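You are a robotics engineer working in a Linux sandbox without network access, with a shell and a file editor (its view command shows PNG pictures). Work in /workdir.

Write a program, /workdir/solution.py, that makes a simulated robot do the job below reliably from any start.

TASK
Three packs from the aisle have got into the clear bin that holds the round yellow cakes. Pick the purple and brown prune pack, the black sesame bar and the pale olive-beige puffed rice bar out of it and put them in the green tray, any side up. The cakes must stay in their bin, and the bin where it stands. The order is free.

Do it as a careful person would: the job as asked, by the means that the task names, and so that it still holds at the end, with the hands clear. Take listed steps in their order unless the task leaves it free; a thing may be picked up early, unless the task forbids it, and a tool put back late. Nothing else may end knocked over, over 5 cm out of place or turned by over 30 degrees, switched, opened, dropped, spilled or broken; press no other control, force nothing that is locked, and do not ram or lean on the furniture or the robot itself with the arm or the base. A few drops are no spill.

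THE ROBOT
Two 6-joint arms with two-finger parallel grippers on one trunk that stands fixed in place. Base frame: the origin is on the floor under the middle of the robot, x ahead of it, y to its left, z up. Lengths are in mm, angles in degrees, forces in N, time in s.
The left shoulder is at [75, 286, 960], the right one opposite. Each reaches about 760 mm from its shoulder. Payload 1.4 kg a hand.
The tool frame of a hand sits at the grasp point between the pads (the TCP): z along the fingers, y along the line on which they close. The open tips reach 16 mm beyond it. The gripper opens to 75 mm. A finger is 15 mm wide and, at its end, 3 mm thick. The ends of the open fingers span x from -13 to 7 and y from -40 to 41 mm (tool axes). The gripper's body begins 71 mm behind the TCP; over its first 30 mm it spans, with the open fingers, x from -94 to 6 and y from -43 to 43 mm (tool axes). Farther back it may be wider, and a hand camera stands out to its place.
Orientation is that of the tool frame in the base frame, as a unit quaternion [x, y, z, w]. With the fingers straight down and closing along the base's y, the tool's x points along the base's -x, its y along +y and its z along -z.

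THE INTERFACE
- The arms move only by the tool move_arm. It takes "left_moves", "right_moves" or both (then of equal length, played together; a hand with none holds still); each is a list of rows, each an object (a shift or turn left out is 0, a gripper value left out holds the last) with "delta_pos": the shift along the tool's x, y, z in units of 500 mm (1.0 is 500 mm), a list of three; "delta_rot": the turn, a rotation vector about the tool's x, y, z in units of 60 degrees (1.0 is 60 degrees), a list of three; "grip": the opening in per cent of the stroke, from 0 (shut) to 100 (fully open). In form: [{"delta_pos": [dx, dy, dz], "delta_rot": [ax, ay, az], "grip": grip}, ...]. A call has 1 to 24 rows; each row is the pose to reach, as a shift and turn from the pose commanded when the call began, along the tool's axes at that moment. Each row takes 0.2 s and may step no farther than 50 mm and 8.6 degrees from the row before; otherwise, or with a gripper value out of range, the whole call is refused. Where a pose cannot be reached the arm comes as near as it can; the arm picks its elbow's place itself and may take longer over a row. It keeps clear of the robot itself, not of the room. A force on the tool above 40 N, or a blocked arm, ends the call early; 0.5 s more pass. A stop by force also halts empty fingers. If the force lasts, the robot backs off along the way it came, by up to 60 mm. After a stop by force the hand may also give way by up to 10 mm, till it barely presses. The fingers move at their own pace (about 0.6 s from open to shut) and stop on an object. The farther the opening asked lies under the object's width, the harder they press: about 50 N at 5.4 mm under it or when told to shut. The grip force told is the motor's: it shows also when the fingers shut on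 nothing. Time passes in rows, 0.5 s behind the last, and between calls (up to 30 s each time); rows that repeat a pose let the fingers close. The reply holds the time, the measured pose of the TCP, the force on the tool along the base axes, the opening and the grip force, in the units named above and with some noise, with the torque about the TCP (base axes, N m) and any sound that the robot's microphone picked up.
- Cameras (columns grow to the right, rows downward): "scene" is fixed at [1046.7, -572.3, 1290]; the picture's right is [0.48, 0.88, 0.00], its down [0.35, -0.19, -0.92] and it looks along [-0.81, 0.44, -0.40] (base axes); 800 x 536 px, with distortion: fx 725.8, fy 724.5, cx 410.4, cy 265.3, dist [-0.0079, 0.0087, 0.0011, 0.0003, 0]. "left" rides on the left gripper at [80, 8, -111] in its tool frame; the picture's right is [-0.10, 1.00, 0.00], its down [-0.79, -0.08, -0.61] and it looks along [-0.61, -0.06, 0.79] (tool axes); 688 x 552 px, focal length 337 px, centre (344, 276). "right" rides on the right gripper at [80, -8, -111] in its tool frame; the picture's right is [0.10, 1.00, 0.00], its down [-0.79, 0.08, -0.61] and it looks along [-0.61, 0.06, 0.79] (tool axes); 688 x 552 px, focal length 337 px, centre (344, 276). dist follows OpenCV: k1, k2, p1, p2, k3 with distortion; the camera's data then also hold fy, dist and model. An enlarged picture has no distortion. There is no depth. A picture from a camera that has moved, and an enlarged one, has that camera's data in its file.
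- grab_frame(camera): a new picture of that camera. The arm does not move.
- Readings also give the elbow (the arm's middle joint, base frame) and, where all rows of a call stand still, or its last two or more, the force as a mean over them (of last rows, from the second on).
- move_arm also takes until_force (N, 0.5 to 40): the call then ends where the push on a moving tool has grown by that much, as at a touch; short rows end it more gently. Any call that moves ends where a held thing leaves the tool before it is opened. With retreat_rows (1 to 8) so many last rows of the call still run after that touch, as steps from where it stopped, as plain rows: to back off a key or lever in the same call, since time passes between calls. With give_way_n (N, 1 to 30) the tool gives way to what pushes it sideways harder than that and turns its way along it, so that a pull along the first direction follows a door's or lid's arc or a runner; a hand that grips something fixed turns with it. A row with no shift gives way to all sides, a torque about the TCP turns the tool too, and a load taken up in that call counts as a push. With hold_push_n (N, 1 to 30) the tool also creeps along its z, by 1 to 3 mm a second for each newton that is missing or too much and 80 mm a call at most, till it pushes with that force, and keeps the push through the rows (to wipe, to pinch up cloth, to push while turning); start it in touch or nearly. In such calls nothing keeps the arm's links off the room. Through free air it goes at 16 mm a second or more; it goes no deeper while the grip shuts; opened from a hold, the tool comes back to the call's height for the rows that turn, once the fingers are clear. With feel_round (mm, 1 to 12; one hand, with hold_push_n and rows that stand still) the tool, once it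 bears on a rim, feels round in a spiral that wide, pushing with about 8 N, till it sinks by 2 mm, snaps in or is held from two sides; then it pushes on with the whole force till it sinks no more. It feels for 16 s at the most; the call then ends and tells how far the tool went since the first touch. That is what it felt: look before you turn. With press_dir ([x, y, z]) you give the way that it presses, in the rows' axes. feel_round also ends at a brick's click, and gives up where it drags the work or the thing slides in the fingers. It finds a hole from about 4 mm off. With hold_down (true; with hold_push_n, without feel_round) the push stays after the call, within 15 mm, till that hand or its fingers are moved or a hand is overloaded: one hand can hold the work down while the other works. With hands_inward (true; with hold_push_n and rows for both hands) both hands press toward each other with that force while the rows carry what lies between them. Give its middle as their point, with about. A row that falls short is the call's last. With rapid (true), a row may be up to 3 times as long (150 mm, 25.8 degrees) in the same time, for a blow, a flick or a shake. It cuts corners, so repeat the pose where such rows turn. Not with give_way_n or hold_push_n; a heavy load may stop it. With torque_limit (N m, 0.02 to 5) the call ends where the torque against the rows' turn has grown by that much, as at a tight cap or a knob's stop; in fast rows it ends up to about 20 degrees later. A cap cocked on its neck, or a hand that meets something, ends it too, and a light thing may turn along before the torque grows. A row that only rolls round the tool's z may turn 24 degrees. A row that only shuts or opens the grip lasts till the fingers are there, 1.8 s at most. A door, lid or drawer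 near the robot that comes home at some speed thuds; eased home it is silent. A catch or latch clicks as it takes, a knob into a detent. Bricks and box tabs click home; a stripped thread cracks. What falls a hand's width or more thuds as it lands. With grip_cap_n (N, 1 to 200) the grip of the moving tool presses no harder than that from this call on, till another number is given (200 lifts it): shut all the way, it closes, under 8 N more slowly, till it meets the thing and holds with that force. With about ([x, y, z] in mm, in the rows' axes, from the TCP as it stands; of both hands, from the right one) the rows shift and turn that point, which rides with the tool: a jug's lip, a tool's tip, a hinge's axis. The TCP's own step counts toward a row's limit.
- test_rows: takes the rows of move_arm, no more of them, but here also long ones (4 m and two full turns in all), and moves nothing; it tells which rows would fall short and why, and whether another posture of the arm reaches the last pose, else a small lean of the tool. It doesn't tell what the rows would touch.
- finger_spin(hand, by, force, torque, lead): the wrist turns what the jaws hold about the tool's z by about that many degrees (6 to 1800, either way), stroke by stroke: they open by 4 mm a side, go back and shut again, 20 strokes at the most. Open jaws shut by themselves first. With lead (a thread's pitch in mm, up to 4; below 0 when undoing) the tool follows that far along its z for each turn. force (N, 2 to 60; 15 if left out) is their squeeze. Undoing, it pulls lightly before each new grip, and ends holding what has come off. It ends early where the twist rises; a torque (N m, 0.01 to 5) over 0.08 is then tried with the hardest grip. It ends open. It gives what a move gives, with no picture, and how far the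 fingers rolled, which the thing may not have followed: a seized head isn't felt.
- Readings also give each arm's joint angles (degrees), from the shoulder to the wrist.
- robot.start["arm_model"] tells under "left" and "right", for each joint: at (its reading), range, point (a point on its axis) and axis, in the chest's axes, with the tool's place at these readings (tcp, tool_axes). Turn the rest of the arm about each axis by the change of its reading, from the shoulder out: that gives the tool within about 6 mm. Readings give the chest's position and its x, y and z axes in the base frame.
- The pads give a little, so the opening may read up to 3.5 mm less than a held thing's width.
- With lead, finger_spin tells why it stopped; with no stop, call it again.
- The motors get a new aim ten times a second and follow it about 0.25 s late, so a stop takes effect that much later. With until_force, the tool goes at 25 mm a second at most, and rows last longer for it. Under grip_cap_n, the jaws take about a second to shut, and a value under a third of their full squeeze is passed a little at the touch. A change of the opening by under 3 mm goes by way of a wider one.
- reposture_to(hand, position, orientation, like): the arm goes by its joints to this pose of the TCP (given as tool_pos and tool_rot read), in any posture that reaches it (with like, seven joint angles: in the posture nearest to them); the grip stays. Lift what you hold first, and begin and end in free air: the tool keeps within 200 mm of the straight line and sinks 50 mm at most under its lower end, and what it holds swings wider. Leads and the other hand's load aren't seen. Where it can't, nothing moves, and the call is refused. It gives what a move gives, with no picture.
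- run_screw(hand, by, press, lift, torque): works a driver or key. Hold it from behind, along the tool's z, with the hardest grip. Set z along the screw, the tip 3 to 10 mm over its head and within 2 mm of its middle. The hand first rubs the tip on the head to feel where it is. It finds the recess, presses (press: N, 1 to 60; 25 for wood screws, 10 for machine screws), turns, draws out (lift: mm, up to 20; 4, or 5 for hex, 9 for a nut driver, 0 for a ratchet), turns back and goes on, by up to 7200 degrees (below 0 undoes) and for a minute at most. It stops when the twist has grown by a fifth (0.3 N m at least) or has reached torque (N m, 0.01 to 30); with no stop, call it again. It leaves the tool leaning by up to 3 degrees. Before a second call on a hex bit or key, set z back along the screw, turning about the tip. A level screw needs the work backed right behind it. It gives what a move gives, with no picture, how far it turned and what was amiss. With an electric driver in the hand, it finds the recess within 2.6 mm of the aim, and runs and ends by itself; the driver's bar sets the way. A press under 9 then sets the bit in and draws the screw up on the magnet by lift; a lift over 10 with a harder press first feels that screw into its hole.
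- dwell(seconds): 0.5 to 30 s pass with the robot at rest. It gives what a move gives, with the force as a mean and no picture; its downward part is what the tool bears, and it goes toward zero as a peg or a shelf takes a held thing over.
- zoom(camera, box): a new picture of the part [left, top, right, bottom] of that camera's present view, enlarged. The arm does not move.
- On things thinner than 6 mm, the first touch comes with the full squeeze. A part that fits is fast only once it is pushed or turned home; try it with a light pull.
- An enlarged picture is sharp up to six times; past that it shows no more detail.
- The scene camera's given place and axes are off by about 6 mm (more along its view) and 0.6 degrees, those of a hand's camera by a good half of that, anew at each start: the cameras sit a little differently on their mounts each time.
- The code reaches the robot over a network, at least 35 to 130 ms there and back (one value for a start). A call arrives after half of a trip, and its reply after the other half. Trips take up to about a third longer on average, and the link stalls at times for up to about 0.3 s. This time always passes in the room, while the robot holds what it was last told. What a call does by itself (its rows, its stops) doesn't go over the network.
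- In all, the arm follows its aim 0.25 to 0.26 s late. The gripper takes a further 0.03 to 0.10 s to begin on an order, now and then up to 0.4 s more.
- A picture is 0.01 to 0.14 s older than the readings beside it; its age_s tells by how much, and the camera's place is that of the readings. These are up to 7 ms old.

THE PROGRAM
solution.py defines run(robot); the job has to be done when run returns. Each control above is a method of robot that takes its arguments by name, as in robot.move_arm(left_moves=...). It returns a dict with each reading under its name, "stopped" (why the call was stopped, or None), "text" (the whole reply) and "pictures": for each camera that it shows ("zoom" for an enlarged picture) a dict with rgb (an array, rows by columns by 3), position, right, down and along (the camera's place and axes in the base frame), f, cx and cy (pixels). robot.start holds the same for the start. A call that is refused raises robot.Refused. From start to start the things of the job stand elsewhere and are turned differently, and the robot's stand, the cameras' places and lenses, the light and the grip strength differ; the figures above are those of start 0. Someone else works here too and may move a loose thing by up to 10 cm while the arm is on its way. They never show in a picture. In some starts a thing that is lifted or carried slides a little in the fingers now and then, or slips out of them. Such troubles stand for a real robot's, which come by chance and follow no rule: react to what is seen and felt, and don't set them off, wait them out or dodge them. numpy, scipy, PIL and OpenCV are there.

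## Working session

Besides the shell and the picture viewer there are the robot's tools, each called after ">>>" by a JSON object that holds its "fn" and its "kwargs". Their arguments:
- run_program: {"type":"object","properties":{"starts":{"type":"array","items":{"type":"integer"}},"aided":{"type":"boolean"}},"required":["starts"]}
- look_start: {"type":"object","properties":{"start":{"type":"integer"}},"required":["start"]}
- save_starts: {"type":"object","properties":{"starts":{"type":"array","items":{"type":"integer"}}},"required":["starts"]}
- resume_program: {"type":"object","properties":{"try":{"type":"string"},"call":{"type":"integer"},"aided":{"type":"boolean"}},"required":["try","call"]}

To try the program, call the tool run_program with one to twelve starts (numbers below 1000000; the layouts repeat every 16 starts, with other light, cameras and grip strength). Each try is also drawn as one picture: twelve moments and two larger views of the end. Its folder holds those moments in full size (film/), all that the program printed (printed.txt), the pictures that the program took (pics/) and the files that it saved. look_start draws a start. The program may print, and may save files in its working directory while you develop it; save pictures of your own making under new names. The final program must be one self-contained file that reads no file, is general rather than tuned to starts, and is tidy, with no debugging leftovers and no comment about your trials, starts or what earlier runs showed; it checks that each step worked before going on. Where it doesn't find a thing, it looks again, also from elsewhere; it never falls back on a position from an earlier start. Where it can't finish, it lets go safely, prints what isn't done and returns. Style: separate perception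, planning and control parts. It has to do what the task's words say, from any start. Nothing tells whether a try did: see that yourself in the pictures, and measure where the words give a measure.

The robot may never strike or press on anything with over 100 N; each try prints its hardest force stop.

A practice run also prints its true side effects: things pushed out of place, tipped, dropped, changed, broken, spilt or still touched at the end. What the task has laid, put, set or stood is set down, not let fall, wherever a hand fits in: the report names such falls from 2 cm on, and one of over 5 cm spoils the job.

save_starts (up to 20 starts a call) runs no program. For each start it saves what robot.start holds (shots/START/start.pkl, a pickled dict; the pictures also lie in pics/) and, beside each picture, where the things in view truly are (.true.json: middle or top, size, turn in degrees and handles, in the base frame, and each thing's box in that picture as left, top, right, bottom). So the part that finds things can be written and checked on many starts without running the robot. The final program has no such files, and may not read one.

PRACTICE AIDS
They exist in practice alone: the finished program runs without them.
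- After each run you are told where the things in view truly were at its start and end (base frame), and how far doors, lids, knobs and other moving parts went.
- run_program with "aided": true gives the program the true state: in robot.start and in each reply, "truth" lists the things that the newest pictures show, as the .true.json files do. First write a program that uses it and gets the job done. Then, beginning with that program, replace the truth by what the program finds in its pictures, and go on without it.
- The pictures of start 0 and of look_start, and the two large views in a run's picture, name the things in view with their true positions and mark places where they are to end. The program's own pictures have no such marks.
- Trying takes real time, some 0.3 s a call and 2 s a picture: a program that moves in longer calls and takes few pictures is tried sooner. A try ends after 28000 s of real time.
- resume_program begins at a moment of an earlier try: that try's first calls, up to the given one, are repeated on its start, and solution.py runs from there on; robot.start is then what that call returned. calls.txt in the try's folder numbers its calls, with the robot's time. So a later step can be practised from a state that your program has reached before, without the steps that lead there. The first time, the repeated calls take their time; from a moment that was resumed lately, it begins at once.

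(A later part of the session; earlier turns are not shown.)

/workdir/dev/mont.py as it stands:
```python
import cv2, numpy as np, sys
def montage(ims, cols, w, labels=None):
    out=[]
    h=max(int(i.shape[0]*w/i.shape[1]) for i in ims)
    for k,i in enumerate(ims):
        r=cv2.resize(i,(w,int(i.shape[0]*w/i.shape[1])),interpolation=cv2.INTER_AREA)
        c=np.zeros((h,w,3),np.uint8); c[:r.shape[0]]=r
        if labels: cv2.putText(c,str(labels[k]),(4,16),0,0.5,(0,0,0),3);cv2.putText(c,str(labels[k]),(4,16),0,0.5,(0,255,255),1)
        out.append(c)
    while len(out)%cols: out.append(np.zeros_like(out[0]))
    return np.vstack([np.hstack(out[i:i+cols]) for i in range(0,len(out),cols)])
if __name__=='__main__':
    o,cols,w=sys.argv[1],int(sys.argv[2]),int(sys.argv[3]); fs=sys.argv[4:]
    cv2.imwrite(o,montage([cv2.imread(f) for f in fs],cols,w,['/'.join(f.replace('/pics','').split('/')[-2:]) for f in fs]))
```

```bash
cd /workdir && cat src/c_kin.py src/d_plan.py
```

```text
# ======================================================================================
# Planning
# ======================================================================================

class Kinematics:
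    """Closed-form model of one arm: a turning base, three pitch joints and a two-axis wrist."""

    JOINTS = [0, 1, 3, 4, 5, 6]                     # the readings that belong to real joints
    UPRIGHT = np.array([0, 0, 0, 0, 90, 0.0])       # readings with the arm straight up
    ANGLE_MARGIN, STRETCH_MARGIN = 3.5, 7.0

    def __init__(self, start, hand):
        model = start["arm_model"][hand]
        chest = make_pose(np.transpose(start["chest axes"]), start["chest position"])
        points = apply(chest, np.vstack([np.array(model["point"])[self.JOINTS], model["tcp"]]))
        axes = np.array(model["axis"])[self.JOINTS] @ chest[:3, :3].T
        for joint, angle in enumerate(self.UPRIGHT - np.array(model["at"])[self.JOINTS]):
            swing = turn(axes[joint] * angle)
            points[joint:] = (points[joint:] - points[joint]) @ swing.T + points[joint]
            axes[joint:] = axes[joint:] @ swing.T
        self.sign = np.sign(axes.sum(1))
        self.limits = np.array(model["range"])[self.JOINTS] + [self.ANGLE_MARGIN, -self.ANGLE_MARGIN]
        self.base = np.array([points[0, 0], points[0, 1], points[1, 2]])
        wrist = np.array([points[5, 0], points[5, 1], points[4, 2]])
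        chain = np.array([self.base, points[1], points[2], points[3], wrist, points[6]])
        self.links = np.diff(chain, axis=0) * [1, 0, 1]
        self.correction = np.eye(4)     # from the pose that the arm reads to the one that it truly has

    def pose(self, joints):
        angles = (np.asarray(joints) - self.UPRIGHT) * self.sign
        axes = about("z", angles[..., 0])
        position = self.base + axes @ self.links[0]
        for joint in (1, 2, 3):
            axes = axes @ about("y", angles[..., joint])
            position = position + axes @ self.links[joint]
        axes = axes @ about("x", angles[..., 4]) @ about("z", angles[..., 5])
        return corrected(make_pose(axes, position + axes @ self.links[4]), self.correction)

    def joints(self, pose):
        """The elbow-up joint readings for poses, and whether each is comfortably in reach."""
        pose = uncorrected(pose, self.correction)
        axes = pose[..., :3, :3]
        wrist = pose[..., :3, 3] - axes @ self.links[4] - self.base
        swing = np.arctan2(wrist[..., 1], wrist[..., 0])
        cos, sin = np.cos(swing)[..., None], np.sin(swing)[..., None]
        outward = cos * axes[..., 0, :] + sin * axes[..., 1, :]
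        sideways = cos * axes[..., 1, :] - sin * axes[..., 0, :]
        pitch = np.arctan2(outward[..., 2], axes[..., 2, 2]) % (2 * np.pi)
        wag = -np.arcsin(np.clip(sideways[..., 2], -1, 1))
        roll = np.arctan2(sideways[..., 0], sideways[..., 1])

        shoulder, upper, fore, last = self.links[:4, 2] + 1j * self.links[:4, 0]
        goal = (wrist[..., 2] + 1j * np.hypot(wrist[..., 0], wrist[..., 1])
                - shoulder - last * np.exp(1j * pitch))
        bend = (abs(goal) ** 2 - abs(upper) ** 2 - abs(fore) ** 2) / (2 * abs(upper * fore))
        elbow = np.arccos(np.clip(bend, -1, 1)) - np.angle(fore / upper)
        lift = np.angle(goal / (upper + fore * np.exp(1j * elbow)))

        angles = np.stack([swing, lift, elbow, pitch - lift - elbow, wag, roll], -1)
        joints = np.degrees(angles) * self.sign + self.UPRIGHT
        within = ((joints >= self.limits[:, 0]) & (joints <= self.limits[:, 1])).all(-1)
        return joints, within & (abs(goal) <= abs(upper) + abs(fore) - self.STRETCH_MARGIN)

    def bearing(self, xy):
        """Direction in which the arm reaches for a place."""
        away = np.asarray(xy)[..., :2] - self.base[:2]
        return np.degrees(np.arctan2(away[..., 1], away[..., 0]))

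    def distance(self, xy):
        return np.linalg.norm(xy - self.base[:2], axis=-1)

    def ease(self, poses, most=66):
        """Point the fingers outward by the least tilt that brings each pose within reach.

        Returns the poses and their tilts; the tilt is infinite where none helps.
        """
        eased = np.array(poses).reshape(-1, 4, 4)
        tilts = np.full(len(eased), np.inf)
        hinge = about("z", self.bearing(eased[:, :2, 3])) @ [0, -1.0, 0]
        for tilt in np.arange(0, most + 1, 1.5):
            waiting = np.flatnonzero(np.isinf(tilts))
            if not len(waiting):
                break
            trial = eased[waiting]
            trial[:, :3, :3] = turn(hinge[waiting] * tilt) @ trial[:, :3, :3]
            good = self.joints(trial)[1]
            eased[waiting[good]], tilts[waiting[good]] = trial[good], tilt
        return eased.reshape(np.shape(poses)), tilts.reshape(np.shape(poses)[:-2])


CRUISE_Z = RIM_Z + 75       # height of the TCP at which a held pack clears the bins
MAX_ROLL, MAX_PITCH = 40, 30    # of a pack as it is set down
ROOMY = 50                  # the highest cost of a grasp or an arrangement that counts as good


def hand_points(opening):
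    """Points on the fingers, the body, the wrist and the camera of a hand, in its tool frame."""
    return np.vstack([finger_points(opening, -1), finger_points(opening, 1), palm_points(opening),
                      grid([-94, -44, 6], [-43, 0, 43], [-120, -140, -160]),
                      grid([-80, -44, -8], [-36, 0, 36], [-185, -210]),
                      grid([20, 35, 50, 70, 102], [-20, 0, 20], [-119]),
                      grid([86], [-20, 0, 20], [-103, -135])])


def pack_points(kind):
    """Points on a pillow-shaped pack, in its own frame."""
    unit = grid(np.linspace(-1, 1, 9), np.linspace(-1, 1, 5), [-1, 1])
    unit[:, 2] *= np.sqrt((1 - unit[:, 0] ** 6) * (1 - 0.8 * unit[:, 1] ** 4))
    return unit * np.array(SIZE[kind]) / 2


def release_opening(kind):
    """A gripped pack keeps a waist, so a little less than its width lets it go."""
    return SIZE[kind][1] - 4


def above(tool, height):
    """The pose on the way to or from a tool pose: higher, and drawn back along the fingers."""
    return shifted(tool, tool[..., :3, 2] * [-0.7, -0.7, 0] * min(height, 110) + [0, 0, height])


def overhead(tool):
    return above(tool, CRUISE_Z - tool[2, 3])


def clearance(points, things):
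    """Least distance of each set of points from the things; bins and trays count as their walls."""
    least = np.full(points.shape[:-2], 200.0)
    for thing in things:
        local = thing.local(points)
        aside, over = box_distance(np.abs(local[..., :2]) - thing.half[:2]), local[..., 2] - thing.half[2]
        if thing.kind in (BIN, TRAY):
            aside = np.abs(aside + WALL / 2) - WALL / 2
        if thing.kind == BIN:
            at_front = (local[..., 0] < 0) & (np.abs(local[..., 1]) < thing.half[1] - 25)
            over = over + at_front * (RIM_Z - FRONT_RIM_Z - 5)
        least = np.minimum(least, box_distance(np.stack([aside, over], -1)).min(-1))
    return least


def room_for(tools, hand, layout, kind):
    """How far a hand at each pose, and on its way there, keeps from tall walls and from low things."""
    tall = np.min([clearance(apply(above(tools, height), hand), [layout.holders[BIN]])
                   for height in (0, 30, 60)], 0)
    if len(layout.goods):
        points = apply(tools, hand[ConvexHull(hand).vertices])
        aside = KDTree(layout.goods[:, :2]).query(points[..., :2])[0]
        tall = np.minimum(tall, np.hypot(aside, np.maximum(points[..., 2] - RIM_Z, 0)).min(-1))
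    fingers = apply(tools, hand[hand[:, 2] > -70])
    return tall, clearance(fingers, [layout.holders[TRAY]]), clearance(fingers, layout.loose(but=kind))


def shortfall(value, wanted):
    return np.maximum(wanted - value, 0)


def change(tools, earlier):
    """Cost of giving up an earlier choice of pose for each of these."""
    return 0 if earlier is None else 0.3 * level_distance(tools, earlier) + 0.5 * angle_between(tools, earlier)


@dataclass
class Grasp:
    kind: str
    tool: np.ndarray
    grip: np.ndarray        # the tool's pose in the frame of the pack
    opening: float
    cost: float

    def load(self):
        """Points on the held pack, in the tool frame."""
        return apply(np.linalg.inv(self.grip), pack_points(self.kind))


def plan_grasp(kinematics, pack, layout, earlier=None, failed=()):
    """The roomiest grip across the pack's width that this arm can take, or None."""
    flip, twist, lean, slide, roll = grid([0, 180], [-15, 0, 15], range(-30, 31, 10),
                                          [-24, -12, 0, 12, 24], [-14, -7, 0, 7, 14]).T
    grips = make_pose(about("x", roll) @ tool_axes(flip + twist, lean), np.outer(slide, [1, 0, 0]))
    poses, tilt = kinematics.ease(pack.pose @ grips, most=24)
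    skew = np.degrees(np.arcsin(np.abs(poses[:, 2, 1])))
    awkwardness = (0.3 * np.abs(lean - 20) + 0.02 * slide ** 2 + 0.6 * np.abs(twist) + 0.1 * tilt
                   + 0.2 * skew + 0.05 * skew ** 2 + change(poses, earlier))
    for tool in failed:
        awkwardness += shortfall(change(poses, tool), 15)
    usable = np.isfinite(tilt) & (skew < 17)
    if not usable.any():
        return None
    poses, awkwardness = poses[usable], awkwardness[usable]

    grasps = []
    for opening in (STROKE, SIZE[pack.kind][1] + 9):
        hand = hand_points(opening)
        rise = FLOOR_Z - apply(poses, hand[hand[:, 2] == TIP])[..., 2].min(-1)
        tools = shifted(poses, poses[:, :3, 2] * (rise / poses[:, 2, 2])[:, None])
        to_walls, to_rim, to_others = room_for(tools, hand, layout, pack.kind)
        cost = (awkwardness + 0.4 * (STROKE - opening) + 0.05 * shortfall(to_walls, 28) ** 2
                + 0.4 * shortfall(to_rim, 8) ** 2 + 0.2 * shortfall(to_others, 7) ** 2)
        cost[(to_walls < 5) | (to_rim < 1) | (to_others < -12)] = np.inf
        tool = tools[cost.argmin()]
        grasps.append(Grasp(pack.kind, tool, np.linalg.inv(pack.pose) @ tool, opening, cost.min()))
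    best = min(grasps, key=lambda grasp: grasp.cost)
    return best if np.isfinite(best.cost) else None


@dataclass
class Spots:
    """Ways in which one arm could set one pack down: the pack's poses, the tool's, and their costs."""
    kind: str
    pack: np.ndarray
    tool: np.ndarray
    cost: np.ndarray

    def only(self, index):
        return Spots(self.kind, self.pack[index], self.tool[index], self.cost[index])


def rectangle_gaps(first, first_half, second, second_half):
    """Gap between a rectangle at each first pose and one at each second; below 0 they overlap."""
    apart = (second[None, :, :2, 3] - first[:, None, :2, 3]) @ [1, 1j]
    a, b = first[:, None, :2, 0] @ [1, -1j], second[None, :, :2, 0] @ [1, -1j]
    cos, sin = np.abs((a / b).real), np.abs((a / b).imag)
    gaps = []
    for local, own, other in ((apart * a, first_half, second_half), (apart * b, second_half, first_half)):
        gaps.append(np.abs(local.real) - own[0] - other[0] * cos - other[1] * sin)
        gaps.append(np.abs(local.imag) - own[1] - other[0] * sin - other[1] * cos)
    return np.max(gaps, axis=0)


def crowding(first_kind, first, second_kind, second):
    """Cost of having one pack at each first pose and another at each second."""
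    gap = rectangle_gaps(first, np.array(SIZE[first_kind]) / 2, second, np.array(SIZE[second_kind]) / 2)
    return 0.15 * shortfall(gap, 10) ** 2


def plan_spots(kinematics, grasp, layout, earlier=None):
    """The places in the tray where this arm can set down a pack that it holds so."""
    tray, kind = layout.holders[TRAY], grasp.kind
    length, width, thickness = SIZE[kind]
    packs = tray.pose @ flat_poses(grid(range(-63, 64, 7), range(-56, 57, 7)),
                                   FLOOR_Z + thickness / 2 - tray.pose[2, 3], range(0, 360, 15))
    corners = grid([-length / 2, length / 2], [-width / 2, width / 2], [0])
    inset = -tray.outside_by(apply(packs, corners)).max(-1) - WALL
    packs, inset = packs[inset > 4], inset[inset > 4]

    tools, tilt = kinematics.ease(packs @ grasp.grip, most=MAX_ROLL)
    pitch = np.degrees(np.arcsin(np.abs((tools @ np.linalg.inv(grasp.grip))[:, 2, 0])))
    cost = 0.012 * tilt ** 2 + 0.012 * pitch ** 2 + 0.2 * shortfall(inset, 14) ** 2 + change(tools, earlier)
    spots = Spots(kind, packs, tools, cost).only(np.isfinite(tilt) & (pitch < MAX_PITCH))
    if not len(spots.cost):
        return spots

    shut = np.vstack([finger_points(10, -1), finger_points(10, 1), grasp.load()])
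    rise = FLOOR_Z - apply(spots.tool, shut)[..., 2].min(-1)
    spots.tool = shifted(spots.tool, spots.tool[:, :3, 2] * (rise / spots.tool[:, 2, 2])[:, None])
    to_walls, to_rim, to_others = room_for(spots.tool, hand_points(release_opening(kind)), layout, kind)
    spots.cost += (0.05 * shortfall(to_walls, 30) ** 2 + 0.3 * shortfall(to_rim, 9) ** 2
                   + 0.1 * shortfall(to_others, 5) ** 2)
    for other in layout.loose(but=kind):
        spots.cost += crowding(other.kind, other.pose[None], kind, spots.pack)[0]
    return spots.only((to_walls > 12) & (to_rim > 1))


def arrange(wishes, limit):
    """The spot for the first of up to three packs that leaves the best room for the others.

    Its cost is that of the whole arrangement; None if every arrangement costs more than the limit.
    """
    first, *rest = (spots.only(spots.cost < limit) for spots in wishes)
    if not all(len(spots.cost) for spots in (first, *rest)):
        return None
    beside = [crowding(first.kind, first.pack, spots.kind, spots.pack) + spots.cost for spots in rest]
    total = first.cost + sum(costs.min(1) for costs in beside)
    if len(rest) == 2:
        mutual, best = crowding(rest[0].kind, rest[0].pack, rest[1].kind, rest[1].pack), limit
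        for index in total.argsort():
            if total[index] >= best:
                break
            second, third = (np.flatnonzero(costs[index] < best) for costs in beside)
            pairs = mutual[np.ix_(second, third)] + beside[0][index, second, None] + beside[1][index, third]
            total[index] = first.cost[index] + pairs.min()
            best = min(best, total[index])
    return replace(first, cost=total).only(total.argmin()) if total.min() < limit else None


@dataclass
class Move:
    """One pack taken up by one hand and set down in the tray."""
    hand: str
    grasp: Grasp
    spot: Spots
    later: list             # the hands and grasps of the packs that it is to leave room for


def choose_spot(arms, hand, grasp, later, layout, limit, earlier=None):
    wishes = [plan_spots(arms[hand], grasp, layout, earlier)]
    cleared = replace(layout, packs={kind: pack for kind, pack in layout.packs.items() if kind != grasp.kind})
    return arrange(wishes + [plan_spots(arms[name], other, cleared) for name, other in later], limit)


def plan_move(arms, layout, waiting, failed):
    """What to do next: bring a waiting pack over, or shift one in the tray to make room for it."""
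    def options(kind):
        grasps = {hand: plan_grasp(arm, layout.packs[kind], layout, failed=failed[kind])
                  for hand, arm in arms.items()}
        return sorted(((hand, grasp) for hand, grasp in grasps.items() if grasp), key=lambda pair: pair[1].cost)

    def best(pairs, later, limit):
        moves = [Move(hand, grasp, choose_spot(arms, hand, grasp, later, layout, limit), later)
                 for hand, grasp in pairs]
        return min((move for move in moves if move.spot), default=None,
                   key=lambda move: move.grasp.cost + move.spot.cost)

    queue = [pairs for pairs in map(options, waiting) if pairs]
    if not queue:
        return None
    later = [pairs[0] for pairs in queue]
    laid = [kind for kind in layout.packs if kind not in waiting and len(failed[kind]) < 3]
    return (best(queue[0], later[1:], ROOMY)
            or best([pair for kind in laid for pair in options(kind) if pair[1].cost < ROOMY], later, ROOMY)
            or best(queue[0], [], np.inf))


def lookouts(kinematics, xy):
    """Poses from which a hand's camera sees a place on the counter from different sides."""
    inward, outward = -90 * np.sign(kinematics.base[1]), kinematics.bearing(xy)
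    poses = []
    for heading, lean, back, height in ((inward, 35, 40, 60), (outward + 180, -12, 120, 20),
                                        (outward + 1.5 * inward, 10, 30, 50), (inward, 15, -10, 10)):
        place = np.r_[xy, CRUISE_Z + height] + about("z", heading) @ [back * np.sign(20 - lean), 0, 0]
        poses.append(make_pose(tool_axes(heading, lean), place))
    poses, tilt = kinematics.ease(poses, most=21)
    return poses[np.isfinite(tilt)]


def straight_path(start, goal, step):
    """Poses along the straight line, close enough together for one row each."""
    count = int(max(np.linalg.norm((goal - start)[:3, 3]) / step, angle_between(start, goal) / 8)) + 1
    return between(start, goal, np.arange(1, count + 1) / count)


def cruise_path(kinematics, start, goal):
    """Poses from one place above the bins to another, turning the wrist the way that it can go."""
    first, last = kinematics.joints(start)[0], kinematics.joints(goal)[0]
    shift = goal[:3, 3] - start[:3, 3]
    count = int(max(np.linalg.norm(shift) / 35, np.abs(last - first).max() / 6)) + 1
    share = np.arange(1, count + 1)[:, None] / count
    poses = kinematics.pose(first + share * (last - first))
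    poses[:, :3, 3] = start[:3, 3] + share * shift
    return poses
```

```bash
cd /workdir && cat src/e_ctl.py; cat dev/tail.py; cat dev/build.sh
```

```text
# ======================================================================================
# Control
# ======================================================================================

GRIP_FORCE = 3              # N; the packs are soft
EMPTY = 1.0                 # fingers that shut this far hold nothing
MOST_MOVES = 14


class Setback(Exception):
    """A step did not work; the job goes on from a fresh look."""


class Arm:
    """Moves one hand.  Its poses are true ones: the readings, corrected by what its camera saw."""

    def __init__(self, robot, hand):
        self.robot, self.hand = robot, hand
        self.kinematics = Kinematics(robot.start, hand)
        self.note(robot.start)
        self.command = self.reading
        self.camera = HandCamera(robot.start["pictures"][hand], self.reading)
        self.grasp = None
        self.side = np.sign(self.kinematics.base[1])
        self.rest = make_pose(tool_axes(170 * self.side, -12), [290, 380 * self.side, CRUISE_Z + 10])

    @property
    def pose(self):
        return corrected(self.reading, self.kinematics.correction)

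    @property
    def aim(self):
        return corrected(self.command, self.kinematics.correction)

    def note(self, reply):
        axes = Rotation.from_quat(reply[f"{self.hand}_tool_rot"]).as_matrix()
        self.reading = make_pose(axes, reply[f"{self.hand}_tool_pos"])
        self.opening = reply[f"{self.hand}_opening"]

    def correct(self, correction):
        self.kinematics.correction = corrected(self.kinematics.correction, correction)

    def view(self):
        picture = self.robot.grab_frame(camera=self.hand)["pictures"][self.hand]
        self.reading = self.camera.tool_reading(picture)
        return self.camera.view(picture, self.pose, self.opening, self.grasp and 1.15 * self.grasp.load())

    def follow(self, path, opening=None, **options):
        """Go through those of the poses that are in reach."""
        poses, tilts = self.kinematics.ease(path)
        poses = uncorrected(poses[np.isfinite(tilts)], self.kinematics.correction)
        if not len(poses):
            raise Setback(f"the {self.hand} hand cannot reach its goal")
        self.send(np.concatenate([straight_path(*pair, 45) for pair in zip([self.command, *poses], poses)]),
                  opening, **options)

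    def send(self, commands, opening, **options):
        grip = {} if opening is None else {"grip": 100 * opening / STROKE}
        for part in np.array_split(commands, len(commands) // 24 + 1):
            rows = [{"delta_pos": (step[:3, 3] / 500).tolist(),
                     "delta_rot": (turn_vector(step[:3, :3]) / 60).tolist(), **grip}
                    for step in np.linalg.inv(self.command) @ part]
            reply = self.robot.move_arm(**{f"{self.hand}_moves": rows}, **options)
            self.note(reply)
            astray = level_distance(self.reading, part[-1]) > 25 or angle_between(self.reading, part[-1]) > 15
            self.command = self.reading if reply["stopped"] or astray else part[-1]
            if reply["stopped"] or astray:
                raise Setback(reply["stopped"] or f"the {self.hand} hand fell short of its goal")

    def line(self, goal, opening=None):
        self.follow(straight_path(self.aim, goal, 20), opening)

    def steer(self, goal, opening=None):
        """Go straight to a pose, aiming off by as much as the soft joints trail now."""
        trail = make_pose(self.aim[:3, :3] @ self.pose[:3, :3].T, (self.aim - self.pose)[:3, 3] * [1, 1, 0])
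        self.line(corrected(goal, between(np.eye(4), trail, 0.6)), opening)

    def withdraw(self):
        if self.aim[2, 3] < CRUISE_Z - 15:
            heights = np.linspace(0, CRUISE_Z - self.aim[2, 3], int(CRUISE_Z - self.aim[2, 3]) // 18 + 2)
            self.follow([above(self.aim, height) for height in heights[1:]])

    def cruise(self, goal, opening=None):
        """Go to a pose above the bins.  What the camera saw of the arm's error holds only nearby."""
        self.withdraw()
        if level_distance(self.aim, goal) > 150 or angle_between(self.aim, goal) > 50:
            self.kinematics.correction = np.eye(4)
        self.follow(cruise_path(self.kinematics, self.aim, self.kinematics.ease(goal)[0]), opening)

    def park(self):
        if level_distance(self.aim, self.rest) > 20:
            self.cruise(self.rest, STROKE)

    def touch_down(self, goal):
        """Lower the hand at a pose till something bears it, and leave it resting lightly."""
        self.steer(shifted(goal, [0, 0, 10]))
        free_lag = np.clip((self.pose - self.aim)[2, 3], 6, 10)
        while self.aim[2, 3] > goal[2, 3] - 45:
            height = self.pose[2, 3]
            self.line(shifted(self.aim, [0, 0, -6]))
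            lag = (self.pose - self.aim)[2, 3]
            if height - self.pose[2, 3] < 2.5 and lag > free_lag + 7 or lag > free_lag + 14:
                self.line(shifted(self.aim, [0, 0, lag - 4]))
                return
        raise Setback(f"the {self.hand} hand felt no floor")

    def pinch(self):
        for _ in range(4):
            opening = self.opening
            self.send(np.array([self.command] * 2), 0, grip_cap_n=GRIP_FORCE)
            if opening - self.opening < 1:
                break

    def release(self):
        """Open the fingers, rising so that the lower one does not dig into the floor."""
        final = release_opening(self.grasp.kind)
        rise = (final - self.opening) / 2 * abs(self.pose[2, 1])
        for opening in np.linspace(self.opening, final, 4)[1:]:
            self.line(shifted(self.aim, [0, 0, (rise + 6) / 3]), opening)
        self.grasp = None


class Job:
    def __init__(self, robot):
        self.robot = robot
        self.arms = {hand: Arm(robot, hand) for hand in ("left", "right")}
        self.models = {hand: arm.kinematics for hand, arm in self.arms.items()}
        self.tracker = Tracker()
        self.layout = self.tracker.layout
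        self.laid = set()                                   # packs that were set down, not dropped
        self.failed = {kind: [] for kind in PACKS}          # grips that did not hold

    def run(self):
        self.survey()
        searches = 0
        for _ in range(MOST_MOVES):
            try:
                move = plan_move(self.models, self.layout, self.waiting(), self.failed)
                if move:
                    self.carry_out(move)
                    continue
                for holder in (BIN, TRAY):
                    self.inspect(holder, searches)
                searches += 1
                if not self.unfinished() or searches > 4:
                    return
            except Setback as setback:
                print(f"Setback: {setback}")
                self.recover()

    def unfinished(self):
        tray, packs = self.layout.holders.get(TRAY), self.layout.packs
        return [kind for kind in PACKS if kind not in self.laid or kind not in packs
                or tray.outside_by(packs[kind].corners()).max() > 10]

    def waiting(self):
        """The unfinished packs that are in sight: untried ones first, then those nearest the tray."""
        packs, tray = self.layout.packs, self.layout.holders[TRAY]
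        return sorted((kind for kind in self.unfinished() if kind in packs),
                      key=lambda kind: (len(self.failed[kind]) // 2, np.linalg.norm(packs[kind].xy - tray.xy)))

    def take_turn(self, hand):
        for other, arm in self.arms.items():
            if other != hand:
                arm.park()
        return self.arms[hand]

    def look(self, arm, holder=None):
        holder = holder or min(self.layout.holders.values(), key=lambda near: near.outside_by(arm.pose[:3, 3])).kind
        correction = self.tracker.update(arm.view(), arm.pose, holder, [arm.grasp.kind] if arm.grasp else [])
        if correction is not None:
            arm.correct(correction)

    def survey(self):
        """Look along the counter till both the bin and the tray are found."""
        for x, y in ((480, 140), (450, 280), (450, 20), (560, 200)):
            for hand, holder in (("left", TRAY), ("right", BIN), ("right", TRAY), ("left", BIN)):
                if holder not in self.layout.holders:
                    arm = self.take_turn(hand)
                    for pose in lookouts(arm.kinematics, [x, y * arm.side])[:1]:
                        arm.cruise(pose, STROKE)
                        self.look(arm, holder)
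        for holder in (BIN, TRAY):
            if holder not in self.layout.holders:
                raise Setback(f"the {holder} is nowhere to be seen")

    def inspect(self, holder, number):
        """Look into a holder with the nearer hand, from the side that the number picks."""
        xy = self.layout.holders[holder].xy
        arm = self.take_turn(min(self.models, key=lambda hand: self.models[hand].distance(xy)))
        poses = lookouts(arm.kinematics, xy)
        if len(poses):
            arm.cruise(poses[number % len(poses)], STROKE)
            self.look(arm, holder)

    def carry_out(self, move):
        arm = self.take_turn(move.hand)
        self.pick(arm, move.grasp)
        self.place(arm, move)

    def sight_grasp(self, arm, grasp):
        self.look(arm)
        if grasp.kind not in self.layout.packs:
            raise Setback(f"the {grasp.kind} is not where it was")
        renewed = plan_grasp(arm.kinematics, self.layout.packs[grasp.kind], self.layout,
                             grasp.tool, self.failed[grasp.kind])
        if renewed is None:
            raise Setback(f"the {arm.hand} hand has no room at the {grasp.kind}")
        return renewed

    @staticmethod
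    def approach(arm, plan, renew):
        """Come down to just over a planned tool pose, renewing the plan from a look at each stop."""
        heights, tolerances = (None, 85, 42), (30, 14, 6)
        stage = 0
        for _ in range(12):
            if stage == 0:
                arm.cruise(overhead(plan.tool), None if arm.grasp else STROKE)
            else:
                arm.steer(above(plan.tool, heights[stage]))
            last, plan = plan.tool, renew(plan)
            shift = level_distance(plan.tool, last) + 0.5 * angle_between(plan.tool, last)
            if shift < tolerances[stage]:
                stage += 1
            elif shift > tolerances[0]:
                stage = 0
            if stage == len(heights):
                return plan
        raise Setback(f"the {arm.hand} hand found no steady aim")

    def pick(self, arm, grasp):
        kind = grasp.kind
        grasp = self.approach(arm, grasp, lambda plan: self.sight_grasp(arm, plan))
        self.failed[kind].append(grasp.tool)
        arm.steer(above(grasp.tool, 34), grasp.opening)
        arm.touch_down(grasp.tool)
        self.look(arm)
        pack = self.layout.packs.get(kind)
        if pack is None or (np.abs(pack.local(arm.pose[:3, 3]) - grasp.grip[:3, 3])[:2] > (22, 14)).any():
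            raise Setback(f"the {kind} is not between the fingers")
        self.laid.discard(kind)
        arm.grasp = grasp
        arm.pinch()
        self.check_hold(arm)
        arm.withdraw()
        self.check_hold(arm)
        self.layout.packs.pop(kind)
        self.failed[kind].pop()

    @staticmethod
    def check_hold(arm):
        if arm.opening < EMPTY:
            raise Setback(f"the {arm.hand} hand does not hold the {arm.grasp.kind}")

    def sight_spot(self, arm, later, spot):
        self.check_hold(arm)
        self.look(arm, TRAY)
        return self.find_spot(arm, later, spot.tool)

    def find_spot(self, arm, later, earlier=None):
        for others, limit in ((later, 2 * ROOMY), ([], np.inf)):
            spot = choose_spot(self.models, arm.hand, arm.grasp, others, self.layout, limit, earlier)
            if spot:
                return spot
        raise Setback(f"the {arm.hand} hand reaches no place in the tray")

    def place(self, arm, move):
        kind = arm.grasp.kind
        spot = self.approach(arm, self.find_spot(arm, move.later), lambda plan: self.sight_spot(arm, move.later, plan))
        arm.touch_down(spot.tool)
        self.check_hold(arm)
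        arm.release()
        self.layout.packs[kind] = Thing(kind, spot.pack)
        self.laid.add(kind)
        arm.withdraw()
        arm.line(arm.aim, STROKE)
        self.look(arm, TRAY)

    def recover(self):
        for arm in self.arms.values():
            if level_distance(arm.aim, arm.rest) > 20:
                if arm.grasp and arm.opening >= EMPTY:
                    self.layout.packs.pop(arm.grasp.kind, None)
                    self.place(arm, Move(arm.hand, arm.grasp, None, []))
                arm.grasp = None
                arm.withdraw()
                arm.line(arm.aim, STROKE)
                self.look(arm)


def run(robot):
    job = Job(robot)
    try:
        job.run()
        for arm in job.arms.values():
            arm.park()
    except (Setback, robot.Refused) as setback:
        print(f"Stopped: {setback}")
    for kind in job.unfinished():
        print(f"Not done: the {kind} has not been set down in the tray.")


# ---- development logging ----
import pickle,sys,traceback,time
_run=run
def _thing(o):
    k={'egg cake pack':CAKE,'returns tray':TRAY,'egg yolk cake bin':BIN}.get(o['name'],o['name'])
    if 'corners' in o:
        c=np.array(o['corners']);u=c[1]-c[0]+c[2]-c[3];v=c[2]-c[1]+c[3]-c[0];u=max(u,v,key=np.linalg.norm);o=dict(o,yaw=np.degrees(np.arctan2(u[1],u[0])))
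    if k in SIZE: return Thing(k,make_pose(about('z',o.get('yaw',-90)+(90 if k==BIN else 0)),np.array(o['centre'])+([1.5,0,0] if k==BIN else 0)))
def run(robot):
    import copy
    real=sys.stdout;F=open('out.txt','w',1)
    class Tee:
        def write(s,x): real.write(x);F.write(x)
        def flush(s): pass
    sys.stdout=Tee()
    def P(*a): print(*a,file=F)
    np.set_printoptions(precision=0,suppress=True,linewidth=200,formatter={'float':lambda x:f'{x:.0f}'})
    LOG=[];S={'t':0,'n':0}
    class R:
        start=robot.start;Refused=robot.Refused
        def move_arm(s,**k):
            r=robot.move_arm(**k);S['t']=r['t'];S['r']=r;S['n']+=1
            extra=[l for l in r['text'].split('\n') if l and not l.startswith(('left','right','chest','t:'))]
            if extra:P('      !!',extra)
            return r
        def dwell(s,**k):
            r=robot.dwell(**k);S['t']=r['t'];S['n']+=1;return r
        def grab_frame(s,camera):
            r=robot.grab_frame(camera=camera);S['g']=r;S['n']+=1;return r
    def wrap(cls,name,after):
        f=getattr(cls,name)
        def g(self,*a,**k):
            try: return f(self,*a,**k)
            finally: after(self,*a,**k)
        setattr(cls,name,g)
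    def moved(name):
        def after(s,*a,**k):
            P(f"  #{S['n']} {S['t']:.0f}s {s.hand[0]} {name}",s.pose[:3,3],'lag',(s.pose-s.aim)[:3,3],f'{angle_between(s.pose,s.aim):.1f}deg op {s.opening}',*(['goal',(s.pose-a[0])[:3,3],f'{angle_between(s.pose,a[0]):.1f}deg','read z',s.reading[2,3]] if name=='touch_down' else []))
        return after
    for n in('cruise','steer','touch_down','pinch','release','withdraw'): wrap(Arm,n,moved(n))
    look=Job.look
    def look2(job,arm,holder=None):
        before=copy.deepcopy(job.tracker);corr=arm.kinematics.correction.copy();cam=copy.deepcopy(arm.camera);t0=time.process_time()
        res=look(job,arm,holder)
        L=job.layout;g=S['g'];p=dict(g['pictures'][arm.hand]);p['rgb']=cv2.imencode('.png',p['rgb'])[1]
        c=arm.kinematics.correction
        pack=lambda t:(t.kind,t.pose.copy(),t.score,t.shown)
        lay=lambda L:dict(things=[pack(t) for t in [*L.holders.values(),*L.loose()]],goods=L.goods.copy())
        LOG.append(dict(tag=f"#{S['n']}",cam=arm.hand,pic=p,truth=g.get('truth'),holder=holder,opening=arm.opening,corr=corr,corr2=c.copy(),seat=arm.camera.seat(),offsets=list(cam.offsets),pose=arm.pose,reading=arm.reading,
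                        grasp=arm.grasp and (arm.grasp.kind,arm.grasp.tool,arm.grasp.grip),before=lay(before.layout),after=lay(L)))
        T=[t for t in map(_thing,g.get('truth') or []) if t]
        out=[]
        for t in [*L.holders.values(),*L.loose()]:
            m=min((u for u in T if u.kind==t.kind),key=lambda u:np.linalg.norm(u.xy-t.xy),default=None)
            out.append(f"{t.kind[:3]}{t.xy}{yaw_of(t.pose):.0f} s{t.score:.2f}/{t.shown:.1f}"+(f" E{t.xy-m.xy}{(yaw_of(t.pose)-yaw_of(m.pose)+90)%180-90:.0f}" if m else ''))
        P(f"LOOK {len(LOG)-1} #{S['n']} cpu{time.process_time()-t0:.1f} corr",turn_vector(c[:3,:3])[:2],f'{c[2,3]:.0f} |',' | '.join(out))
        return res
    Job.look=look2
    co=Job.carry_out
    def co2(job,m):
        P(f"MOVE {m.hand} {m.grasp.kind} grasp {m.grasp.cost:.0f} op {m.grasp.opening} spot {m.spot.cost:.0f}",m.spot.pack[:2,3],len(m.later));return co(job,m)
    Job.carry_out=co2
    ap=Job.approach
    def ap2(arm,plan,renew):
        def r2(p):
            p=renew(p);P(f"     plan",p.tool[:3,3],f'head {yaw_of(p.tool):.0f} lean {np.degrees(np.arcsin(p.tool[2,0])):.0f} roll {np.degrees(np.arcsin(p.tool[2,1])):.0f} cost {p.cost:.0f}');return p
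        return ap(arm,plan,r2)
    Job.approach=staticmethod(ap2)
    try: _run(R())
    except Exception: print(traceback.format_exc())
    finally:
        print(f"t={S['t']:.0f} calls={S['n']} looks={len(LOG)}")
        pickle.dump((LOG,{k:v for k,v in robot.start.items() if k!='pictures'}),open('log.pkl','wb'));sys.stdout=real
#!/bin/sh
cd /workdir
python3 - "$1" <<'P'
import sys
parts=[open(f'src/{f}.py').read().strip('\n') for f in ('a_head','b_see','c_kin','d_plan','e_ctl')]
s='\n\n\n'.join(parts)+'\n'
if sys.argv[1]!='final': s+=open('dev/tail.py').read()
compile(s,'solution.py','exec');open('solution.py','w').write(s)
P
```

```bash
cd /workdir && cat dev/replay.py dev/common.py dev/rpshow.py dev/brief.py dev/show.py; ls runs
```

```text
# python3 dev/replay.py run[,run...] [v] : replays the tracker over the logged looks; overlays in /tmp/rp/<run>/<i>.jpg
__name__='x';exec(open('dev/show.py').read());__name__='__main__'
import os
from multiprocessing import Pool
np.set_printoptions(formatter={'float':lambda x:f'{x:.0f}'})
def work(d):
    LOG,st=load(d);tr=Tracker();L=tr.layout;corr={};prev={};held=None;out=[];TH={};os.makedirs(f'/tmp/rp/{d}',exist_ok=True);stats=[];cpu=0
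    for i,e in enumerate(LOG):
        h=e['cam'];r=e['reading']
        if h not in prev or prev['last']!=h or level_distance(prev[h],r)>150 or angle_between(prev[h],r)>50: corr[h]=np.eye(4)
        prev[h]=r;prev['last']=h
        now=e['grasp'] and e['grasp'][0]
        if now: L.packs.pop(now,None)
        B=lay(e['before'])
        if held and not now and held in B.packs and B.holders[TRAY].holds(B.packs[held]):
            a,b=B.holders[TRAY].pose,L.holders[TRAY].pose
            if a[:3,0]@b[:3,0]<0:a=a@make_pose(about('z',180),[0,0,0])
            L.packs[held]=Thing(held,b@np.linalg.inv(a)@B.packs[held].pose)
        held=now
        v,T=logview(e,corr=corr[h]);t0=time.time()
        holder=e['holder'] or min(L.holders.values(),key=lambda n:n.outside_by(T[:3,3]+T[:3,2]*[1,1,0]*min(T[2,3]-820,80))).kind
        low=T[2,3]<848
        if low:
            ok=True
            for k in PACKS:
                if k in L.packs and level_distance(L.packs[k].pose,T)<40: tr.sight_pack(v,k,L.holders[holder])
        else: ok=tr.update(v,r,holder,held)
        corr[h]=c=correction_from(r,v.tool);cpu+=time.time()-t0
        cv2.imwrite(f'/tmp/rp/{d}/{i}.jpg',overlay(e,v,L))
        TT=[t for t in map(thing,e.get('truth') or []) if t];TH.update({t.kind:t for t in TT});s=[];bad=not ok
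        if holder in L.holders and holder in TH:
            a,b=L.holders[holder].pose,TH[holder].pose
            if a[:3,0]@b[:3,0]<0:b=b@make_pose(about('z',180),[0,0,0])
            M=a@np.linalg.inv(b)
            for k in PACKS+((BIN,) if holder==TRAY else ()):
                t=L.packs.get(k) or L.holders.get(k)
                if k==held or k not in TH:continue
                if t is None:
                    if TH[holder].holds(TH[k]):s.append(f'{k[:3]} MISSING');bad=True
                    continue
                if k!=BIN and not TH[holder].holds(TH[k]) and level_distance(t.pose,TH[k].pose)<60:continue
                m=M@TH[k].pose;er=t.xy-m[:2,3];ey=(yaw_of(t.pose)-yaw_of(m)+90)%180-90
                if k==BIN:
                    q=np.array([[-100,110,0.]]);er=(apply(t.pose,q)-apply(m,q))[0,:2]
                s.append(f'{k[:3]} {t.score:.2f}/{t.shown:.2f} E{er}{ey:.0f}');stats.append((k,holder,np.linalg.norm(er),abs(ey)))
                bad|=np.linalg.norm(er)>(18 if k==BIN else 12) or abs(ey)>15
        if bad or len(sys.argv)>2: out.append(f"{d} {i} {h[0]} {holder} z{v.tool[2,3]:.0f} {'H' if held else ''} {'' if ok else 'UNSIGHTED'} corr{c[:3,3]}{turn_vector(c[:3,:3])} "+' | '.join(s))
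    return out+[f'{d} cpu {cpu:.0f}'],stats
with Pool(2) as P: R=P.map(work,sys.argv[1].split(','),1)
for o,_ in R: print('\n'.join(o))
S=[x for _,s in R for x in s]
for k in PACKS+(BIN,):
    for h in(BIN,TRAY):
        a=np.array([x[2:] for x in S if x[:2]==(k,h)])
        if len(a):print(k,h,len(a),'mm',np.percentile(a[:,0],[50,90,98]),'deg',np.percentile(a[:,1],[50,90,98]))
import sys,time;sys.path.insert(0,'/workdir/dev')
from data import *
from mont import montage
for f in ('a_head','b_see','c_kin','d_plan'): exec(open(f'/workdir/src/{f}.py').read())
np.set_printoptions(precision=2,suppress=True,linewidth=200)
COL=np.array([[230,230,230],[150,150,150],[20,20,20],[200,0,160],[50,80,130],[0,0,220],[0,170,255],[60,190,190],[60,160,0],[255,200,120],[90,40,40]],np.uint8)
def thing(o):
    k={'egg cake pack':CAKE,'returns tray':TRAY,'egg yolk cake bin':BIN}.get(o['name'],o['name'])
    if 'corners' in o:
        c=np.array(o['corners']);u=c[1]-c[0]+c[2]-c[3];v=c[2]-c[1]+c[3]-c[0];u=max(u,v,key=np.linalg.norm);o=dict(o,yaw=np.degrees(np.arctan2(u[1],u[0])))
    if k in SIZE: return Thing(k,make_pose(about('z',o.get('yaw',-90)+(90 if k==BIN else 0)),np.array(o['centre'])+([1.5,0,0] if k==BIN else 0)))
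def campose(p):
    u,_,v=np.linalg.svd(np.transpose([p['right'],p['down'],p['along']]));return make_pose(u@v,p['position'])
def toolpose(r,h): return make_pose(Rotation.from_quat(r[h+'_tool_rot']).as_matrix(),r[h+'_tool_pos'])
def mkview(e,C=None):
    p=pic(e);h=e['cam'];T=toolpose(e['read'],h);o=e['read'][h+'_opening'];C0=campose(p)
    if C is not None:T=C@np.linalg.inv(C0)@T
    return View(p,C0 if C is None else C,[apply(T,x) for x in (finger_points(o,-1),finger_points(o,1),palm_points(o))])
def draw(im,v,t,col,z=0):
    P=apply(t.pose,np.array([[-1,-1,z],[1,-1,z],[1,1,z],[-1,1,z]])*t.half)
    cv2.polylines(im,[v.pixels(P).clip(-3000,3000).astype(np.int32)],True,col,1,cv2.LINE_AA)

def cams(d):
    st=pickle.load(open(f"/workdir/shots/{int(d.split('start')[1])%16}/start.pkl",'rb'))
    return {h:HandCamera(st['pictures'][h],toolpose(st,h)) for h in('left','right')}
def camview(cs,e):
    c=cs[e['cam']];p=pic(e);o=e['read'][e['cam']+'_opening']
    load=apply(make_pose(about('y',-20),[0,0,0]),grid([-58,58],[-34,34],[-12,16])) if e['tag'][3:] in('lifted','carried','low') else None
    return c.view(p,c.tool_reading(p),o,load)
def drawbin(im,v,t,col):
    for a,b in zip(*(v.pixels(apply(t.pose,x)).clip(-3000,3000).astype(int) for x in (lambda b:(b.points,b.ahead))(BinEdges(v,20,5)))): cv2.line(im,tuple(a),tuple(b),col,1,cv2.LINE_AA)
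import sys,cv2;sys.path.insert(0,'dev')
from mont import montage
fs=[f'/tmp/rp/{x.split(":")[0]}/{i}.jpg' for x in sys.argv[3:] for i in x.split(':')[1].split(',')]
cv2.imwrite('pics/m.jpg',montage([cv2.imread(f) for f in fs],int(sys.argv[1]),int(sys.argv[2]),[f[8:-4] for f in fs]))
# python3 dev/brief.py run first_look last_look [things]
import sys,re,glob
L=open(glob.glob(f'/workdir/runs/*{sys.argv[1]}')[-1]+'/out.txt').read().split('\n');a,b=int(sys.argv[2]),int(sys.argv[3]);keep=sys.argv[4].split(',') if len(sys.argv)>4 else ['tra','bin','puf','ses','pru']
n=0;last=''
for l in L:
    if l.startswith('LOOK'):
        n=int(l.split()[1]);p=l.split(' | ');l=' | '.join([re.sub(r' cpu\S+','',p[0])]+[x for x in p[1:] if x[:3] in keep])
    if a<=n<=b and 'withdraw' not in l: print(l)
# python3 dev/show.py run idx,idx,... cols w [c]  -> pics/m.jpg with overlay (c = colour classes too)
exec(open('dev/common.py').read())
def lay(d):
    L=Layout(goods=d['goods'].copy())
    for k,p,s,sh in d['things']:
        t=Thing(k,p.copy(),s,sh)
        if k==CAKE:L.cakes.append(t)
        elif k in PACKS:L.packs[k]=t
        else:L.holders[k]=t
    return L
def logview(e,after=True,corr=None):
    p=pic(e);T=corrected(e['reading'],e['corr2' if after else 'corr'] if corr is None else corr);o=e['opening']
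    sc=[finger_points(o,-1),finger_points(o,1),palm_points(o)]
    if e['grasp']: sc.append(apply(np.linalg.inv(e['grasp'][2]),pack_points(e['grasp'][0])))
    return View(p,T,e['seat'],sc),T
def overlay(e,v=None,L=None):
    v=v or logview(e)[0];im=pic(e)['rgb'][...,::-1].copy();L=L or lay(e['after'])
    for t in L.loose(): draw(im,v,t,{CAKE:(0,140,255),RICE:(0,255,255),SESAME:(255,255,255),PRUNE:(255,0,255)}[t.kind])
    for t in L.holders.values():
        draw(im,v,t,(0,0,255),1)
        if t.kind==BIN:draw(im,v,t,(255,0,0),-1)
    return im
def load(d): return pickle.load(open(glob.glob(f'/workdir/runs/*{d}')[-1]+'/log.pkl','rb'))
if __name__=='__main__':
    LOG,st=load(sys.argv[1]);idx=[]
    for x in sys.argv[2].split(','):
        idx+=range(*map(int,x.split(':'))) if ':' in x else [int(x)]
    ims=[];lab=[]
    for i in idx:
        if i>=len(LOG):continue
        e=LOG[i];ims.append(overlay(e));lab.append(f"{i} {e['tag']} {e['cam']}")
        if len(sys.argv)>5: ims.append(COL[logview(e)[0].colours]);lab.append('')
    cv2.imwrite('pics/m.jpg',montage(ims,int(sys.argv[3]),int(sys.argv[4]),lab))
002_start0
003_start0
003_start14
004_start1
005_start1
006_start2
006_start3
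006_start4
006_start6
007_start10
007_start11
007_start12
007_start13
007_start5
007_start7
007_start8
007_start9
008_start13
008_start6
008_start9
009_start0
009_start3
010_start1
010_start12
010_start2
010_start6
```

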